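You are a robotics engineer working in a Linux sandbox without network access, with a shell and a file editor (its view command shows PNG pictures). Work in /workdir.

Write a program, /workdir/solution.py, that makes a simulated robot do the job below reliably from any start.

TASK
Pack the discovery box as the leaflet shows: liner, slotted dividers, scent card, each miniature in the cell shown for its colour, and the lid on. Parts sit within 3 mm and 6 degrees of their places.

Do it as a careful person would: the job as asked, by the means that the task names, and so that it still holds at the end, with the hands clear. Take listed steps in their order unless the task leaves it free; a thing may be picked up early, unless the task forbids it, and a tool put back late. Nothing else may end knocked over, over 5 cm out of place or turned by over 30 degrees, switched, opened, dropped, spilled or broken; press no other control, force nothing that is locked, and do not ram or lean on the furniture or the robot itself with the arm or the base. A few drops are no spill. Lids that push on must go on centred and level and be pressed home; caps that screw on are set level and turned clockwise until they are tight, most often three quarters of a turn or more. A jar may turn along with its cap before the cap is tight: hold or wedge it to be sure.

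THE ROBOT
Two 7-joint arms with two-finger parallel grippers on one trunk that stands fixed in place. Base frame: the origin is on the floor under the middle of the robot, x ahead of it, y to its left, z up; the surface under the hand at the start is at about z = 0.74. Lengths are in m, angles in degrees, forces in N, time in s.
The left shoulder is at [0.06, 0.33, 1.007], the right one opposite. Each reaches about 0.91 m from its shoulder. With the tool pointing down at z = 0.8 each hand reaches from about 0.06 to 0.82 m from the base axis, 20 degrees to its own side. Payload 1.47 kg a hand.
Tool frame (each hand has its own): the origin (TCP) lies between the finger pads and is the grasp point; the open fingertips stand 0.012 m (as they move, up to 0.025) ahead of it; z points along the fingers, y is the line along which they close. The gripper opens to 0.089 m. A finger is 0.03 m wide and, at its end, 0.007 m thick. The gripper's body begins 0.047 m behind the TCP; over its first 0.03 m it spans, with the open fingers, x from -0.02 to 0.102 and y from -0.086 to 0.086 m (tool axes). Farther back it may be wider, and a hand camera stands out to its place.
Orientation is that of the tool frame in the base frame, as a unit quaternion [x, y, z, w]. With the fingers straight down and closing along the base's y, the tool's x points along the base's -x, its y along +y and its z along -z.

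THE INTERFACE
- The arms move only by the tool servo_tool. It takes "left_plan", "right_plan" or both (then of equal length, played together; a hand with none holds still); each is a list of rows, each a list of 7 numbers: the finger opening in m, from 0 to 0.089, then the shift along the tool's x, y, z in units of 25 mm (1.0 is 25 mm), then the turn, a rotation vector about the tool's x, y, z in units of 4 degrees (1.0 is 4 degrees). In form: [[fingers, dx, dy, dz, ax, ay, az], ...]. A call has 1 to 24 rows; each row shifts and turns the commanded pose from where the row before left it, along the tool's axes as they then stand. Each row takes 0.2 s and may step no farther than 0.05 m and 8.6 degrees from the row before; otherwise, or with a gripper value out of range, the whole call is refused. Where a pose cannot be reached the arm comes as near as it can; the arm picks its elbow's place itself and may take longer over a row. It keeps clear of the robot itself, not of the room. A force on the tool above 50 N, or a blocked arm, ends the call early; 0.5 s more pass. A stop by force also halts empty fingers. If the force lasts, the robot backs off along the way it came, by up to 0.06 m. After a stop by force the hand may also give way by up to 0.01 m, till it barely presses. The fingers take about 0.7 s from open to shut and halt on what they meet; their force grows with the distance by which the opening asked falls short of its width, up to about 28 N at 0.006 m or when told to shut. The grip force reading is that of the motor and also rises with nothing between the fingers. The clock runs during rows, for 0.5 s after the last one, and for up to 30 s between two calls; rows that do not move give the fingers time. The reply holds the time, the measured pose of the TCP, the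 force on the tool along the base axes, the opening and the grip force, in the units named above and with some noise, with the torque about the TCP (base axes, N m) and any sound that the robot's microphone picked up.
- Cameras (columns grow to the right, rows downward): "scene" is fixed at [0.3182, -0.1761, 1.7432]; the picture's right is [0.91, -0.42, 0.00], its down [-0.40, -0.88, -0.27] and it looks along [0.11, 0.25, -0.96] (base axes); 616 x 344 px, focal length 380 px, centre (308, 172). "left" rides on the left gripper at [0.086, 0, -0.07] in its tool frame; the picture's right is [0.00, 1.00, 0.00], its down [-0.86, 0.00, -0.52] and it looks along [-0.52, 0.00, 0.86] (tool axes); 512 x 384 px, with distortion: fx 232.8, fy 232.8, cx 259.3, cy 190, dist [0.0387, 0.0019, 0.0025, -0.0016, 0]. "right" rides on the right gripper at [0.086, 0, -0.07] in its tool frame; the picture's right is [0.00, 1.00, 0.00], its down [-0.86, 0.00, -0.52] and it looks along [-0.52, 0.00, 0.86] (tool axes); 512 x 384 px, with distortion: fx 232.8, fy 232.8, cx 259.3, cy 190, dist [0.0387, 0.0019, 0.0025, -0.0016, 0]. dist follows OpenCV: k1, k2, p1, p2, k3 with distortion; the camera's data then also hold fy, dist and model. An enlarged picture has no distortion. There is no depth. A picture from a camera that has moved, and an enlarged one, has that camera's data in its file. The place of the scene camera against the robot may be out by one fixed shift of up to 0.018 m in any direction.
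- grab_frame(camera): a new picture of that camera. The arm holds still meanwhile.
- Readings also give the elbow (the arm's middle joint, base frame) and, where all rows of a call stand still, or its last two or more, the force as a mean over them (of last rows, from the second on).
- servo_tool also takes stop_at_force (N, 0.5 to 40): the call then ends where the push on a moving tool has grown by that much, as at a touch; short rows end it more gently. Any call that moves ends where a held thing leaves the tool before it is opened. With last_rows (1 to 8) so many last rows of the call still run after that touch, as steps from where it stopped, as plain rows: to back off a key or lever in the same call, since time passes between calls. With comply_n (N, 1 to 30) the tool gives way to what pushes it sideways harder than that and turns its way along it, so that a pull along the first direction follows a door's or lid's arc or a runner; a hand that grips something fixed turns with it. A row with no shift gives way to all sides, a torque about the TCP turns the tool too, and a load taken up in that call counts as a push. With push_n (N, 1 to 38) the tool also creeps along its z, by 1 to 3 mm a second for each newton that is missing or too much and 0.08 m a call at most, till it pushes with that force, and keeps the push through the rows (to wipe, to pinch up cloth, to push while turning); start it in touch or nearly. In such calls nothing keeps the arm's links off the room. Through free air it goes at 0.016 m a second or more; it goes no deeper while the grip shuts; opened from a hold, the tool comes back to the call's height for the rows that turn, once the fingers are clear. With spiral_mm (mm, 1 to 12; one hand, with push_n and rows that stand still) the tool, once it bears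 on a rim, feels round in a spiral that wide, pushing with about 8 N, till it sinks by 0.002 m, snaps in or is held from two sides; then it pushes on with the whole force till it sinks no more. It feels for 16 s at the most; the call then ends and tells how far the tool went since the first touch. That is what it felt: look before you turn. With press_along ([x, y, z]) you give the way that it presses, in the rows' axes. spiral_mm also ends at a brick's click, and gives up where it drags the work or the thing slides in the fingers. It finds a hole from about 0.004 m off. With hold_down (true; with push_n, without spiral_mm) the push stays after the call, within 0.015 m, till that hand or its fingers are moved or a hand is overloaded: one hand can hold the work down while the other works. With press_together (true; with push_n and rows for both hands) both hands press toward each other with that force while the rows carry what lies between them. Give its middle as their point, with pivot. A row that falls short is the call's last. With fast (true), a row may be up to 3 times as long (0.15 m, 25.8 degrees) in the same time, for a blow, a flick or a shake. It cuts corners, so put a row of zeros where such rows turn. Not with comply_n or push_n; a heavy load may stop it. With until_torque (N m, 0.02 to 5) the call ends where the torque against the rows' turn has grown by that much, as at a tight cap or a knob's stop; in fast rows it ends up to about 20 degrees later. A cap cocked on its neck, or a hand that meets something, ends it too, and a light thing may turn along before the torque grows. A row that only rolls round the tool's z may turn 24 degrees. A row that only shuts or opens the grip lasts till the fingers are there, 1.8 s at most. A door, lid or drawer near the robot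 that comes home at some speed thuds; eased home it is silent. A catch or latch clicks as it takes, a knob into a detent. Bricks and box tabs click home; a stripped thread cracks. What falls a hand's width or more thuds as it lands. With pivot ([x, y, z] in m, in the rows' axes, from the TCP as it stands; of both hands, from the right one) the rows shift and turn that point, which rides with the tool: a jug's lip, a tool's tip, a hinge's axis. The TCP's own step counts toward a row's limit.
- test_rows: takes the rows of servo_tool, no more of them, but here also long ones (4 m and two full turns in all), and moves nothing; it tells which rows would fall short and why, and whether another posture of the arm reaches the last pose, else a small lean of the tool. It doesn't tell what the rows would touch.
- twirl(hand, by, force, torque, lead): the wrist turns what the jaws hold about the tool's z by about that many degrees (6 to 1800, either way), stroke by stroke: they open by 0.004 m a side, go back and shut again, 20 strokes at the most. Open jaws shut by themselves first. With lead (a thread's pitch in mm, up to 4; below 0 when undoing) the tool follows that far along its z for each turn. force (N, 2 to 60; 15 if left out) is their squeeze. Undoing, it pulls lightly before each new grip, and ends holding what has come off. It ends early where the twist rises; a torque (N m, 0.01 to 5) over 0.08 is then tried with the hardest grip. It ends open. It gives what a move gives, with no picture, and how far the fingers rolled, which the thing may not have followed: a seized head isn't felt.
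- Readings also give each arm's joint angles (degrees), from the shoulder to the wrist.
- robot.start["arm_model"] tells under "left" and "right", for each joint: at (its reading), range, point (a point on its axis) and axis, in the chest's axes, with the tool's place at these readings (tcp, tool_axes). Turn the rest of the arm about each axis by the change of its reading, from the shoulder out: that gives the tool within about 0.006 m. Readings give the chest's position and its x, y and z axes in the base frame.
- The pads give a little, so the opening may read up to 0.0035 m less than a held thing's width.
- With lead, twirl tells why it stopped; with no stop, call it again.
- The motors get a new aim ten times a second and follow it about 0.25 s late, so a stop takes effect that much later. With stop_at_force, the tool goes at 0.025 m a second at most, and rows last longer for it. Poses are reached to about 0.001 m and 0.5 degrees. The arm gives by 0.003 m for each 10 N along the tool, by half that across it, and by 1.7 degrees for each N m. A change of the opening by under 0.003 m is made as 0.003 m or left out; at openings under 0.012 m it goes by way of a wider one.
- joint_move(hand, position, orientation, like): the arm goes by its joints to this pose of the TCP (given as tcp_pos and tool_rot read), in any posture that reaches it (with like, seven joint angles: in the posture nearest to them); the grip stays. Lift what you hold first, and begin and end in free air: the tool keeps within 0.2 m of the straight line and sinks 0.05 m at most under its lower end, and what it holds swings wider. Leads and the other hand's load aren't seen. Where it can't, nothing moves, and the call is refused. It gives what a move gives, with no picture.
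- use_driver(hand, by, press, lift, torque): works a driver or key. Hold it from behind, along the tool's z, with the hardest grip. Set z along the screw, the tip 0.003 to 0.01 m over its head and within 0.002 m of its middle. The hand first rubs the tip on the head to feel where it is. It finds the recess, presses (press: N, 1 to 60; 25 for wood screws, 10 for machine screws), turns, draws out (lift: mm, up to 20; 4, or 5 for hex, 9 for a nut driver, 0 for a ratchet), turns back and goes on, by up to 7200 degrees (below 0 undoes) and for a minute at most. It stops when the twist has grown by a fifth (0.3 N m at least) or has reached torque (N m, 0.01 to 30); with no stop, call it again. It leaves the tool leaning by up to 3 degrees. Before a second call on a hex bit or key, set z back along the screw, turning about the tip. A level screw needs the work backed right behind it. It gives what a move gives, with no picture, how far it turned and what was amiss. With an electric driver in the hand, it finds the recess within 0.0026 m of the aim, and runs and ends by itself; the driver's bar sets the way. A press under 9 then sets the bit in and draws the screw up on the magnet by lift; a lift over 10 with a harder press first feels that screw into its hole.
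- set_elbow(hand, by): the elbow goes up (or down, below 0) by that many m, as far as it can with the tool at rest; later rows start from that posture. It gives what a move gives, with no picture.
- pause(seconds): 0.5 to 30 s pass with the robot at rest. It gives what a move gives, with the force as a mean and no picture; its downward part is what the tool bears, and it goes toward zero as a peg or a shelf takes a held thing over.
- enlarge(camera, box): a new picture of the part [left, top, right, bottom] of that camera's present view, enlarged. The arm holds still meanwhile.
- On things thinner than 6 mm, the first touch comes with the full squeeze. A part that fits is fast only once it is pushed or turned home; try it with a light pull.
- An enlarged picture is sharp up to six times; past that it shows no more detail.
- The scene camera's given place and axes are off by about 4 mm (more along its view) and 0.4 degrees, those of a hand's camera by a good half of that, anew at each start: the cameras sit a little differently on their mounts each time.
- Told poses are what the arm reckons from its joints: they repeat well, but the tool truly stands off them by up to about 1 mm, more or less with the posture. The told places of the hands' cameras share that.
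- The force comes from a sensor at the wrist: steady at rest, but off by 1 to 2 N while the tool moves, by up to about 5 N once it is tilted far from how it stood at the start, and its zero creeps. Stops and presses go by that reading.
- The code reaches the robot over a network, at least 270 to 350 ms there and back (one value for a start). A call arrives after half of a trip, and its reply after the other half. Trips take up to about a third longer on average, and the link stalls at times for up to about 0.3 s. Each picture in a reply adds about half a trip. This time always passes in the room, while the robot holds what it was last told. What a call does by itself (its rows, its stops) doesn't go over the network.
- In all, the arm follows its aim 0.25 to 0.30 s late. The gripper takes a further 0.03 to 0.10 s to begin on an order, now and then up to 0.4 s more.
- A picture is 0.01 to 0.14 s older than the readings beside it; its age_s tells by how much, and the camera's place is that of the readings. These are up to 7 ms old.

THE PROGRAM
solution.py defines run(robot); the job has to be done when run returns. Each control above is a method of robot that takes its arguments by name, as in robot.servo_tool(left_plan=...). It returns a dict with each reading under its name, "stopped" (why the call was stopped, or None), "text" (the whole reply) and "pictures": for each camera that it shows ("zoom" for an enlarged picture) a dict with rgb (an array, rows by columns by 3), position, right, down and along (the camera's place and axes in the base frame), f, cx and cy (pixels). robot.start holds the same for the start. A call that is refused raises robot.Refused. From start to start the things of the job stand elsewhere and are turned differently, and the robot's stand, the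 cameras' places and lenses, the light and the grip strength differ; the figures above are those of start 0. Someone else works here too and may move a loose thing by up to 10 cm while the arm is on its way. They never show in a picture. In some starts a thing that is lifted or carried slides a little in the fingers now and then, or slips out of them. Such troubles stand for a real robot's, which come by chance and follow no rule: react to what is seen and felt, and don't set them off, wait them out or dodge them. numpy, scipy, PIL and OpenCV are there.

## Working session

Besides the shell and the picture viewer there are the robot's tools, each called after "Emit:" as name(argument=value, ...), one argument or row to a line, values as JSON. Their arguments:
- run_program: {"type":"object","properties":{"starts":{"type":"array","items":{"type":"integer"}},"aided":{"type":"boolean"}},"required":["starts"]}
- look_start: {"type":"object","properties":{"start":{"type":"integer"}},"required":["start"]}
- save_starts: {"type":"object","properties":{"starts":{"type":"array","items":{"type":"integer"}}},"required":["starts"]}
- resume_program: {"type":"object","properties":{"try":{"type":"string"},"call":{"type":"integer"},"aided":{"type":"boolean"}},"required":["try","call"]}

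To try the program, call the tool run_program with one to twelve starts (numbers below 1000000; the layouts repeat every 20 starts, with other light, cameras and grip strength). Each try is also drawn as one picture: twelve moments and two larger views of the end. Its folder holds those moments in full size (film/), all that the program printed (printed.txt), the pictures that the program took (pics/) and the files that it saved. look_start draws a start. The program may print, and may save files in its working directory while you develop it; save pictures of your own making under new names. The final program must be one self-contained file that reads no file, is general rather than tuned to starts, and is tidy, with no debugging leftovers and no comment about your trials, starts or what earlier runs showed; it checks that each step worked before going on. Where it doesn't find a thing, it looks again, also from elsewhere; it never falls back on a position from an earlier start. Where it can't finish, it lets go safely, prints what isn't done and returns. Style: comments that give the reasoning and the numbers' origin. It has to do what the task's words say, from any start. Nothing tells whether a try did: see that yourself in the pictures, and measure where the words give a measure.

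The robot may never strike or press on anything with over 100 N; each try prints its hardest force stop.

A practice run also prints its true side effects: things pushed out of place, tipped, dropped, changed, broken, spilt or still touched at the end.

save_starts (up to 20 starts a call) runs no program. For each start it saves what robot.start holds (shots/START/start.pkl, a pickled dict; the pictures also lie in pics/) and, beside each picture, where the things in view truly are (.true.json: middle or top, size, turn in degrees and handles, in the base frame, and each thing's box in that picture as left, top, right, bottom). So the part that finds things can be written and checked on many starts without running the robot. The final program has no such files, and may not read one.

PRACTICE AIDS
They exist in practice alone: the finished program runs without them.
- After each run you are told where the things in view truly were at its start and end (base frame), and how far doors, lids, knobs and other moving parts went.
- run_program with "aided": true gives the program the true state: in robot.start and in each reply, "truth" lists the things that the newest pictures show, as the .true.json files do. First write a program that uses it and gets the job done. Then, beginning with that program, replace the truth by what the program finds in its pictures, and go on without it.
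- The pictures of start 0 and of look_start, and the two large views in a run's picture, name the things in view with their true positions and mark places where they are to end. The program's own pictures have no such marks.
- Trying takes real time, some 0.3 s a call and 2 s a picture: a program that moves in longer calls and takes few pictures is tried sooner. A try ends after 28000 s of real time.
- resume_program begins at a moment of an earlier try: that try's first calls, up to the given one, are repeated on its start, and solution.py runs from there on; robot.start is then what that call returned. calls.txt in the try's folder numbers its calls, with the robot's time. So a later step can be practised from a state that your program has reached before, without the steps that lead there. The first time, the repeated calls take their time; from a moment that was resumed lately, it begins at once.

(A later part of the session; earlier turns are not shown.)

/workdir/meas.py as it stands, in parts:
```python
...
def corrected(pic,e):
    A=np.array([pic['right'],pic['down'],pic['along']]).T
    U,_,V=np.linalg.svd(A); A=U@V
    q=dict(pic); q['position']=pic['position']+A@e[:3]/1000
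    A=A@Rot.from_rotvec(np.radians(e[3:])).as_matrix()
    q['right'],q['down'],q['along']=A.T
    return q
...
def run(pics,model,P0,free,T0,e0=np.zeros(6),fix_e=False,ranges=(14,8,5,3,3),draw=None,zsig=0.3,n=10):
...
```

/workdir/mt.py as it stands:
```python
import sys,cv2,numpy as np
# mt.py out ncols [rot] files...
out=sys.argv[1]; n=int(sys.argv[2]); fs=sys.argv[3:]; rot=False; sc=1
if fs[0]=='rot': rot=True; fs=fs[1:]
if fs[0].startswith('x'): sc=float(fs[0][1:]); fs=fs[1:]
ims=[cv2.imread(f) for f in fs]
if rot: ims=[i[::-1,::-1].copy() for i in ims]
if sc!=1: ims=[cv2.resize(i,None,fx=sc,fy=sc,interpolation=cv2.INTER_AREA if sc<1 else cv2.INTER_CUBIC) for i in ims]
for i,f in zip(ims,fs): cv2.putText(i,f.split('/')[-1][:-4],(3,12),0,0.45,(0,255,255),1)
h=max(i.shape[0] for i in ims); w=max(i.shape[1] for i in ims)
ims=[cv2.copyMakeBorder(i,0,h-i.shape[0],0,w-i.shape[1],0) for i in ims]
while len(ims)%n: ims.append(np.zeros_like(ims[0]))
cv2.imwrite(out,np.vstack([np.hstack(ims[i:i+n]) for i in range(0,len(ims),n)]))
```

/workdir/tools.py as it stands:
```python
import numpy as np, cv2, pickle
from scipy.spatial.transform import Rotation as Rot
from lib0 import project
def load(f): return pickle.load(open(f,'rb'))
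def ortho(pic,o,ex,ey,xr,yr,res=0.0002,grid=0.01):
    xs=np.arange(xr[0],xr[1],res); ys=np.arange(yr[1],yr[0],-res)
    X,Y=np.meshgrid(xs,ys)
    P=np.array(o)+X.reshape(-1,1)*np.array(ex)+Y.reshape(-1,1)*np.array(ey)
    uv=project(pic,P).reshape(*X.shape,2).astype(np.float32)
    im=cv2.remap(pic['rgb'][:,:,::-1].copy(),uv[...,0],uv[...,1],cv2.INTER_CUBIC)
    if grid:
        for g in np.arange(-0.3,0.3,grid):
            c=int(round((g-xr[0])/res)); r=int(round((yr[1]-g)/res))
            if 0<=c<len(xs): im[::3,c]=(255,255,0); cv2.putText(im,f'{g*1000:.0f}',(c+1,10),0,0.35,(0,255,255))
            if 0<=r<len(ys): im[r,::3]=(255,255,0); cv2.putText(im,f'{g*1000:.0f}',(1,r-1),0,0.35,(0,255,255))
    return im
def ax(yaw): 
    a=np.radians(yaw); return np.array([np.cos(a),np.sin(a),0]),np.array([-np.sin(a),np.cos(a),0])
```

```bash
cd /workdir/runs/006_start6; cut -c1-400 printed.txt; python3 ../../mt.py ../../v/a.png 4 rot x0.9 fing*.png own*.png
```

```text
right go [ 0.5 -0.3  1. ] -30 err [-0.1 -0.6  0.3] [0.25 0.05 0.09] j [11.3, -6.6, -7.2, 118.6, -0.6, 68.0, -145.8] t 2.2
left go [0.55 0.15 0.95] -180 err [-0.2 -0.4 -0.5] [0.11 0.11 0.11] j [31.2, 11.0, -11.8, 106.5, 2.5, 62.8, 18.5] t 7.7
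0 0.3 [-0.4 -0.2 -0.7] [1.0, -0.001, 0.0, 0.0] [31.1, 10.9, -11.8, 106.6, 2.5, 62.7, 18.4] 8.9
0 0.6 [ 0.6 -0.3 -0.5] [1.0, -0.001, -0.001, 0.0] [31.1, 11.2, -11.8, 106.4, 2.5, 62.8, 18.3] 10.0
0 0.9 [ 0.6 -0.3 -0.5] [1.0, -0.001, 0.0, 0.0] [31.1, 11.1, -11.8, 106.4, 2.5, 62.8, 18.3] 11.1
0 1.2 [ 0.6 -0.3 -0.5] [1.0, -0.001, 0.0, 0.0] [31.1, 11.1, -11.8, 106.4, 2.5, 62.8, 18.3] 12.3
0 1.5 [ 0.9  0.6 -0.5] [1.0, -0.001, 0.0, 0.0] [31.0, 11.1, -11.8, 106.4, 2.5, 62.8, 18.2] 13.4
0 1.8 [ 1.8  0.6 -0.6] [1.0, -0.001, 0.0, 0.0] [31.0, 11.3, -11.8, 106.2, 2.6, 62.8, 18.2] 14.6
0 2.1 [ 1.8  0.5 -0.6] [1.0, -0.001, 0.0, 0.0] [31.0, 11.3, -11.8, 106.2, 2.6, 62.8, 18.2] 15.7
0 2.4 [ 1.8  0.6 -0.6] [1.0, -0.001, 0.0, 0.0] [31.0, 11.3, -11.8, 106.2, 2.6, 62.8, 18.2] 16.8
0 2.1 [ 1.8  0.6 -0.6] [1.0, -0.001, 0.0, 0.0] [31.0, 11.3, -11.8, 106.2, 2.6, 62.8, 18.2] 17.9
0 1.8 [ 1.8  0.6 -0.6] [1.0, -0.001, 0.0, 0.0] [31.0, 11.3, -11.8, 106.2, 2.6, 62.8, 18.2] 19.1
0 1.5 [ 1.8  0.6 -0.6] [1.0, -0.001, 0.0, 0.0] [31.0, 11.3, -11.8, 106.2, 2.6, 62.8, 18.2] 20.2
0 1.2 [ 0.8  0.6 -0.3] [1.0, -0.001, 0.0, 0.0] [31.0, 11.1, -11.8, 106.4, 2.5, 62.8, 18.2] 21.4
0 0.9 [ 0.8  0.7 -0.4] [1.0, -0.001, 0.0, 0.0] [31.0, 11.1, -11.8, 106.4, 2.5, 62.8, 18.2] 22.5
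0 0.6 [ 0.8  0.7 -0.4] [1.0, -0.001, 0.0, 0.0] [31.0, 11.1, -11.8, 106.4, 2.5, 62.8, 18.2] 23.6
0 0.3 [-0.4 -0.2 -0.5] [1.0, -0.001, 0.0, 0.0] [31.1, 11.0, -11.7, 106.6, 2.5, 62.7, 18.4] 24.7
0 -0.0 [-0.3  0.1 -0.6] [1.0, -0.001, 0.0, 0.0] [31.1, 11.0, -11.7, 106.6, 2.5, 62.7, 18.3] 25.9
1 0.3 [-0.3  0.1 -0.6] [1.0, -0.001, 0.0, 0.0] [31.1, 11.0, -11.7, 106.6, 2.5, 62.7, 18.3] 27.0
1 0.6 [-0.3  0.1 -0.6] [1.0, -0.001, 0.0, 0.0] [31.1, 11.0, -11.7, 106.6, 2.5, 62.7, 18.3] 28.1
1 0.9 [-0.5 -1.  -0.5] [1.0, -0.001, 0.0, 0.0] [31.1, 11.0, -11.7, 106.6, 2.5, 62.7, 18.4] 29.3
1 1.2 [-0.4 -0.8 -0.5] [1.0, -0.001, 0.0, 0.0] [31.1, 11.0, -11.7, 106.6, 2.5, 62.7, 18.4] 30.4
1 1.5 [-0.4 -0.9 -0.5] [1.0, -0.001, 0.0, 0.0] [31.1, 11.0, -11.7, 106.6, 2.5, 62.7, 18.4] 31.5
1 1.8 [-0.7 -2.  -0.5] [1.0, -0.001, 0.0, 0.0] [31.2, 11.0, -11.6, 106.6, 2.5, 62.7, 18.6] 32.7
1 2.1 [-0.7 -1.8 -0.5] [1.0, -0.001, 0.0, 0.0] [31.2, 11.0, -11.6, 106.6, 2.5, 62.7, 18.5] 33.8
1 2.4 [-0.6 -1.8 -0.5] [1.0, -0.001, 0.0, 0.0] [31.2, 11.0, -11.6, 106.6, 2.5, 62.7, 18.5] 34.9
1 2.1 [-0.6 -1.8 -0.5] [1.0, -0.001, 0.0, 0.0] [31.2, 11.0, -11.6, 106.6, 2.5, 62.7, 18.5] 36.1
1 1.8 [-0.6 -1.8 -0.5] [1.0, -0.001, 0.0, 0.0] [31.2, 11.0, -11.6, 106.6, 2.5, 62.7, 18.5] 37.2
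1 1.5 [-0.6 -1.8 -0.5] [1.0, -0.001, 0.0, 0.0] [31.2, 11.0, -11.6, 106.6, 2.5, 62.7, 18.5] 38.3
1 1.2 [-0.4 -0.6 -0.6] [1.0, -0.001, 0.0, 0.0] [31.1, 11.0, -11.7, 106.6, 2.5, 62.7, 18.4] 39.5
1 0.9 [-0.4 -0.8 -0.6] [1.0, -0.001, 0.0, 0.0] [31.1, 11.0, -11.7, 106.6, 2.5, 62.7, 18.4] 40.6
1 0.6 [-0.4 -0.8 -0.6] [1.0, -0.001, 0.0, 0.0] [31.1, 11.0, -11.7, 106.6, 2.5, 62.7, 18.4] 41.8
1 0.3 [ 0.   0.3 -0.5] [1.0, -0.001, 0.0, 0.0] [31.0, 11.0, -11.7, 106.6, 2.5, 62.7, 18.3] 42.9
1 -0.0 [-0.1  0.1 -0.4] [1.0, -0.001, 0.0, 0.0] [31.0, 11.0, -11.7, 106.6, 2.5, 62.7, 18.3] 44.0
2 0.3 [-0.1  0.1 -0.4] [1.0, -0.001, 0.0, 0.0] [31.0, 11.0, -11.7, 106.6, 2.5, 62.7, 18.3] 45.2
2 0.6 [-0.1  0.2 -1.7] [1.0, -0.001, -0.001, 0.0] [31.0, 11.0, -11.7, 106.7, 2.5, 62.6, 18.3] 46.3
2 0.9 [ 0.   0.2 -1.6] [1.0, -0.001, 0.0, 0.0] [31.0, 11.0, -11.7, 106.7, 2.5, 62.6, 18.3] 47.4
2 1.2 [-0.1  0.2 -1.6] [1.0, -0.001, 0.0, 0.0] [31.0, 11.0, -11.7, 106.7, 2.5, 62.6, 18.3] 48.6
2 1.5 [-0.2  0.2 -2.6] [1.0, -0.001, -0.001, 0.0] [31.0, 11.1, -11.7, 106.8, 2.5, 62.4, 18.3] 49.7
2 1.8 [-0.1  0.2 -2.2] [1.0, -0.001, 0.0, 0.0] [31.0, 11.1, -11.7, 106.8, 2.5, 62.5, 18.3] 50.9
2 2.1 [-0.1  0.2 -2.2] [1.0, -0.001, 0.0, 0.0] [31.0, 11.1, -11.7, 106.8, 2.5, 62.5, 18.3] 52.0
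2 2.4 [-0.1 -0.1 -3.3] [1.0, -0.001, -0.001, 0.0] [31.0, 11.1, -11.7, 106.9, 2.5, 62.3, 18.3] 53.1
2 2.1 [ 0.  -0.1 -3.2] [1.0, -0.001, 0.0, 0.0] [31.0, 11.1, -11.7, 106.9, 2.5, 62.3, 18.3] 54.2
2 1.8 [-0.2  0.  -2.2] [1.0, -0.001, 0.0, 0.0] [31.0, 11.1, -11.7, 106.8, 2.5, 62.4, 18.3] 55.4
2 1.5 [-0.4  0.1 -2.6] [1.0, -0.001, 0.0, 0.0] [31.0, 11.1, -11.7, 106.8, 2.5, 62.4, 18.3] 56.5
2 1.2 [ 0.   0.  -1.5] [1.0, -0.001, 0.0, 0.0] [31.0, 11.0, -11.7, 106.7, 2.5, 62.6, 18.3] 57.7
2 0.9 [-0.1  0.  -1.9] [1.0, -0.001, 0.0, 0.0] [31.0, 11.0, -11.7, 106.8, 2.5, 62.5, 18.3] 58.8
2 0.6 [-0.1  0.  -1.9] [1.0, -0.001, 0.0, 0.0] [31.0, 11.0, -11.7, 106.8, 2.5, 62.5, 18.3] 60.0
2 0.3 [ 0.   0.1 -0.8] [1.0, -0.001, 0.0, 0.0] [31.0, 11.0, -11.7, 106.6, 2.5, 62.7, 18.3] 61.1
2 -0.0 [-0.1  0.1 -1. ] [1.0, -0.001, 0.0, 0.0] [31.0, 11.0, -11.7, 106.6, 2.5, 62.7, 18.3] 62.2
updown [ 0.1  0.1 -0.9] [1.0, -0.001, -0.001, 0.0] [30.9, 11.0, -11.6, 106.6, 2.5, 62.7, 18.3] 64.5
updown [ 0.1  0.3 -0.6] [1.0, -0.001, -0.001, 0.0] [30.8, 11.0, -11.5, 106.6, 2.4, 62.7, 18.3] 66.8
updown [ 0.2  0.1 -0.6] [1.0, -0.001, -0.001, 0.0] [30.7, 11.0, -11.4, 106.6, 2.4, 62.7, 18.4] 69.0
updown [ 0.1  0.3 -0.5] [1.0, -0.001, 0.0, 0.0] [30.7, 11.0, -11.3, 106.6, 2.4, 62.7, 18.4] 71.3
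updown [-0.3  0.  -0.4] [1.0, -0.001, 0.0, 0.0] [30.6, 11.0, -11.2, 106.6, 2.4, 62.7, 18.4] 73.6
updown [ 0.  -0.1 -0.7] [1.0, -0.001, 0.0, 0.0] [30.5, 11.0, -11.2, 106.6, 2.4, 62.7, 18.4] 75.9
z 1 [-0.4  0.2 -2.8] [1.0, -0.001, -0.001, 0.0] [30.5, 11.1, -11.1, 106.8, 2.4, 62.4, 18.4] 77.0
z 2 [-0.4  0.3 -5.1] [1.0, -0.001, -0.001, 0.0] [30.5, 11.2, -11.1, 107.1, 2.4, 62.1, 18.4] 78.1
z 3 [-0.3  0.1 -6.7] [1.0, -0.001, -0.001, 0.0] [30.5, 11.3, -11.1, 107.3, 2.4, 61.8, 18.3] 79.2
z 4 [-0.2  0.2 -8.8] [1.0, -0.001, -0.001, 0.0] [30.5, 11.4, -11.1, 107.4, 2.5, 61.5, 18.3] 80.4
z 5 [ -0.2   0.3 -10.8] [1.0, -0.001, -0.001, 0.0] [30.4, 11.5, -11.1, 107.6, 2.5, 61.2, 18.3] 81.5
z 6 [  0.    0.2 -12.9] [1.0, -0.001, -0.001, 0.0] [30.4, 11.6, -11.1, 107.8, 2.5, 60.9, 18.3] 82.7
z 7 [ -0.3   0.3 -14.8] [1.0, -0.001, -0.001, 0.0] [30.4, 11.7, -11.0, 108.0, 2.5, 60.6, 18.3] 83.8
z 8 [ -0.3   0.1 -16.9] [1.0, -0.001, -0.001, 0.0] [30.4, 11.8, -11.0, 108.2, 2.6, 60.3, 18.3] 85.0
z 9 [  0.    0.  -18.8] [1.0, -0.001, -0.001, 0.0] [30.4, 12.0, -11.0, 108.4, 2.6, 59.9, 18.2] 86.1
z 10 [ -0.2   0.  -20.8] [1.0, -0.001, -0.001, 0.0] [30.4, 12.1, -11.0, 108.6, 2.6, 59.6, 18.2] 87.3
z 11 [  0.    0.1 -23. ] [1.0, -0.001, -0.001, 0.0] [30.4, 12.2, -11.0, 108.8, 2.7, 59.3, 18.2] 88.4
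z 12 [ -0.2   0.1 -25.1] [1.0, -0.001, -0.001, 0.0] [30.3, 12.3, -10.9, 109.0, 2.7, 59.1, 18.2] 89.5
left go [0.55 0.15 0.9 ] 90 err [-0.3  0.4 -0.4] [ 0.08 -0.08  0.32] j [24.9, 13.7, -5.0, 111.3, 1.3, 55.0, -70.5] t 92.9
right go [ 0.55   -0.0797  0.994 ] 90 err [ 0.6  0.3 -1.1] [ 0.08  0.06 -0.15] j [17.2, 8.0, -5.2, 112.7, 53.2, 61.1, 74.2] t 101.9
0.0888 0.0888 0.1 [0.5497, 0.1503, 0.9004]
0.05 0.0501 0.1 [0.5497, 0.1503, 0.9004]
0.02 0.02 0.0 [0.5497, 0.1503, 0.9004]
0.008 0.0081 0.0 [0.5497, 0.1503, 0.9004]
0.0 0.0 22.4 [0.5497, 0.1503, 0.9004]
[0.5497, 0.1503, 0.9004] [0.709, -0.705, 0.0, -0.001]
left go [0.55 0.15 0.9 ] -180 err [-0.1  0.5  0.5] [-0.11  0.11  0.11] j [32.1, 14.1, -13.0, 111.0, 3.9, 55.4, 17.4] t 116.0
[0.5499, 0.1505, 0.9005] [1.0, 0.001, -0.001, 0.001]
{'stopped': None, 'text': 'every row is in reach', 'every row is in reach': '', 'pictures': {}}
{'stopped': None, 'text': 'left hand would fall short: row 2 (row 2: the arm is stretched; short by 0.078 m and 0.0 degrees; no clear posture reaches the last pose from here)', 'left hand would fall short': 'row 2 (row 2: the arm is stretched; short by 0.078 m and 0.0 degrees; no clear posture reaches the last pose from here)', 'pictures': {}}
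```

View /workdir/v/a.png

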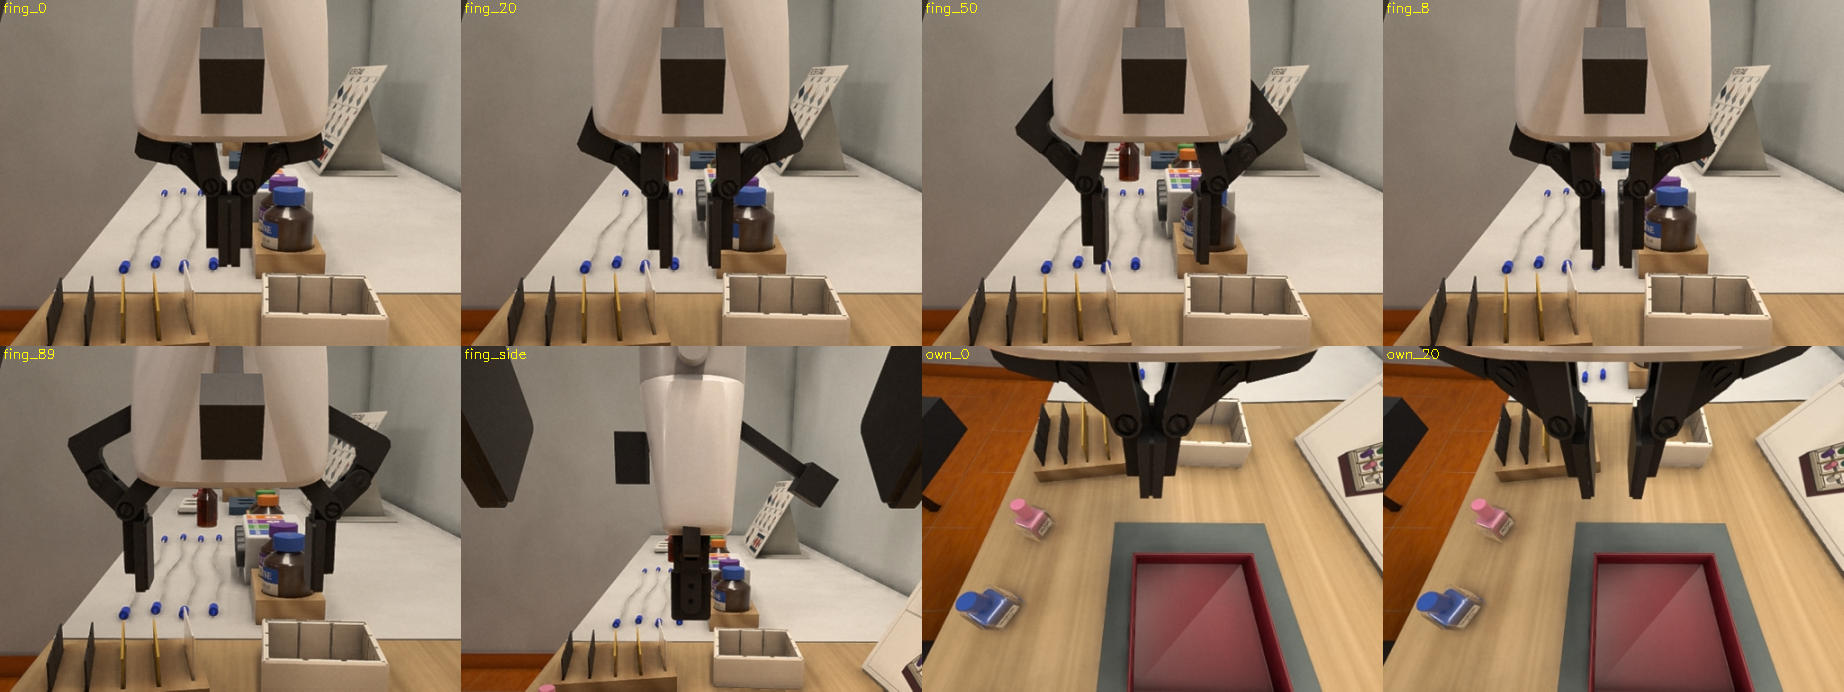

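```bash
cd /workdir; python3 -c "
from meas import *
e=np.load('e_right.npy')
ims=[ortho(corrected(load(f'runs/006_start6/fing_{g}.pkl')['pic'],e),[0.5497,0.1503-0.012,0.9004],[1,0,0],[0,0,1],(-.04,.04),(-.035,.06),res=0.0002) for g in (0,20,50)]
ims.append(ortho(corrected(load(f'runs/006_start6/fing_side.pkl')['pic'],e),[0.5499,0.1505-0.007,0.9005],[1,0,0],[0,0,1],(-.04,.04),(-.035,.06),res=0.0002))
a=np.hstack(ims); a=(255*(a/255.)**.6).astype(np.uint8)
b=ortho(corrected(load(f'runs/006_start6/fing_side.pkl')['pic'],e),[0.5499,0.1505,0.9005],[1,0,0],[0,0,1],(-.16,.16),(-.03,.2),res=0.0004,grid=.02)
c=ortho(corrected(load(f'runs/006_start6/fing_20.pkl')['pic'],e),[0.5497,0.1503,0.9004],[1,0,0],[0,0,1],(-.16,.16),(-.03,.2),res=0.0004,grid=.02)
cv2.imwrite('v/a.png',np.vstack([a[:,:1600],np.hstack([b,c])[:,:1600]]))
"
```

```text
(no output)
```

View /workdir/v/a.png

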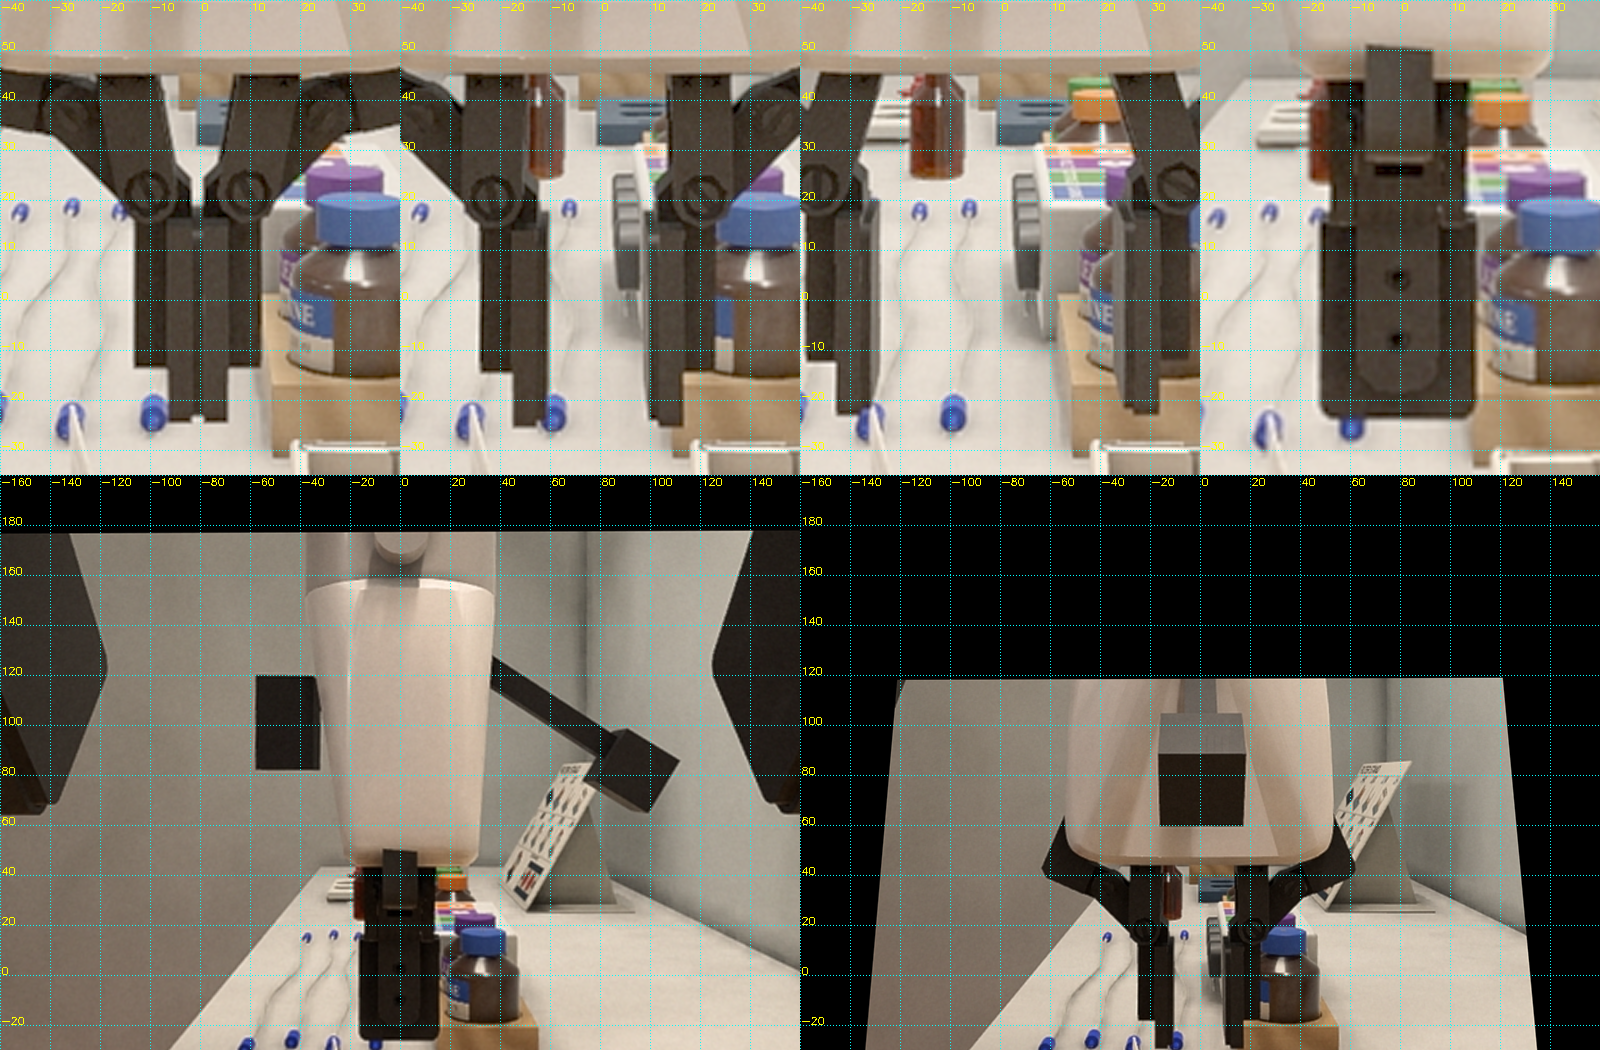

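```bash
cd /workdir; cat > m3.py <<'E'
from meas import *
L=lambda n:load(f'runs/005_start6/{n}.pkl')['pic']
def mini(P,c):
    E=[]
    r=P['r'];H=P['H']; az=np.arctan2(c[1],c[0])
    for a in np.linspace(0,2*np.pi,12,endpoint=False):
        if np.cos(a-az)<-0.2: E.append(([r*np.cos(a-.03),r*np.sin(a-.03),H],[r*np.cos(a+.03),r*np.sin(a+.03),H],'rgb',None))
    if np.hypot(*c[:2])>40:
      for k in range(4):
        R=Rot.from_euler('z',90*k,degrees=True).as_matrix(); cc=R.T@c
        add=lambda a,b,s=None,kind='rgb':E.append((R@a,R@b,kind,None if s is None else R@s))
        if cc[1]>50:
            for z in (P['z0'],P['z1']): add([-9,P['g'],z],[9,P['g'],z])
            for s in (-1,1): add([s*P['lw'],P['g'],P['z0']+1],[s*P['lw'],P['g'],P['z1']-1])
        if abs(cc[1])<20: add([-7,P['c'],P['cz']],[7,P['c'],P['cz']],[0,-1,0],'red')
    else:
      for k in range(4):
        R=Rot.from_euler('z',90*k,degrees=True).as_matrix()
        add=lambda a,b,s=None,kind='rgb':E.append((R@a,R@b,kind,None if s is None else R@s))
        add([-7,P['c'],P['cz']],[7,P['c'],P['cz']]); add([-7,P['g'],P['gz']],[7,P['g'],P['gz']])
    return E
pics=[L(f'mini_{y}') for y in (270,138,93,183,3)]
P=dict(r=7,H=56,g=14.5,z0=9,z1=20,lw=10.5,c=11.5,cz=33,gz=34)
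e=np.load('e_right.npy')
x=run(pics,mini,P,[],[677,-201,740,-3],e,ranges=(20,14,10,8),zsig=.01)
x=run(pics,mini,P,['r','z0','z1','lw','c','cz','g'],x[:4],x[4:10],ranges=(10,8,5,4,3,2.5),draw='v/b.png',zsig=.01)
ex,ey=ax(x[3]); o=x[:3]/1000
ims=[ortho(corrected(L('mini_3'),x[4:10]),o-ex*.0145,ey,[0,0,1],(-.02,.02),(-.005,.06),res=.0001,grid=.005),ortho(corrected(L('mini_3'),x[4:10]),o,ey,[0,0,1],(-.02,.02),(0.005,.07),res=.0001,grid=.005),
 ortho(corrected(L('mini_183'),x[4:10]),o+[0,0,.034],ex,ey,(-.02,.02),(-.0325,.0325),res=.0001,grid=.005)]
ex,ey=ax(-82.6)
ims.append(ortho(corrected(L('lid_90'),e),[.4969,-.12544,.78+.015],ey,ex,(-.025,.025),(-.065,.065),res=.0002,grid=.01))
ims.append(ortho(corrected(L('lid_0'),e),np.array([.4969,-.12544,.78])-ey*.008,[0,0,1],ex,(-.01,.04),(-.065,.065),res=.0002,grid=.01))
cv2.imwrite('v/a.png',np.hstack([i[:650] for i in ims]))
E
python3 m3.py; python3 mt.py v/c.png 1 x0.6 v/b.png
```

```text
n 597 med|r| 0.95 inl 0.51 T [ 676.93 -200.82  740.     -1.91] e [ 0.57 -2.12  2.29 -0.14  0.12 -0.04]
{}
n 591 med|r| 0.31 inl 0.79 T [ 676.87 -200.81  740.     -3.1 ] e [ 0.61 -2.37  2.48 -0.23  0.09 -0.01]
{'r': 6.94, 'z0': 12.02, 'z1': 20.81, 'lw': 10.04, 'c': 11.91, 'cz': 33.22, 'g': 14.56}
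```

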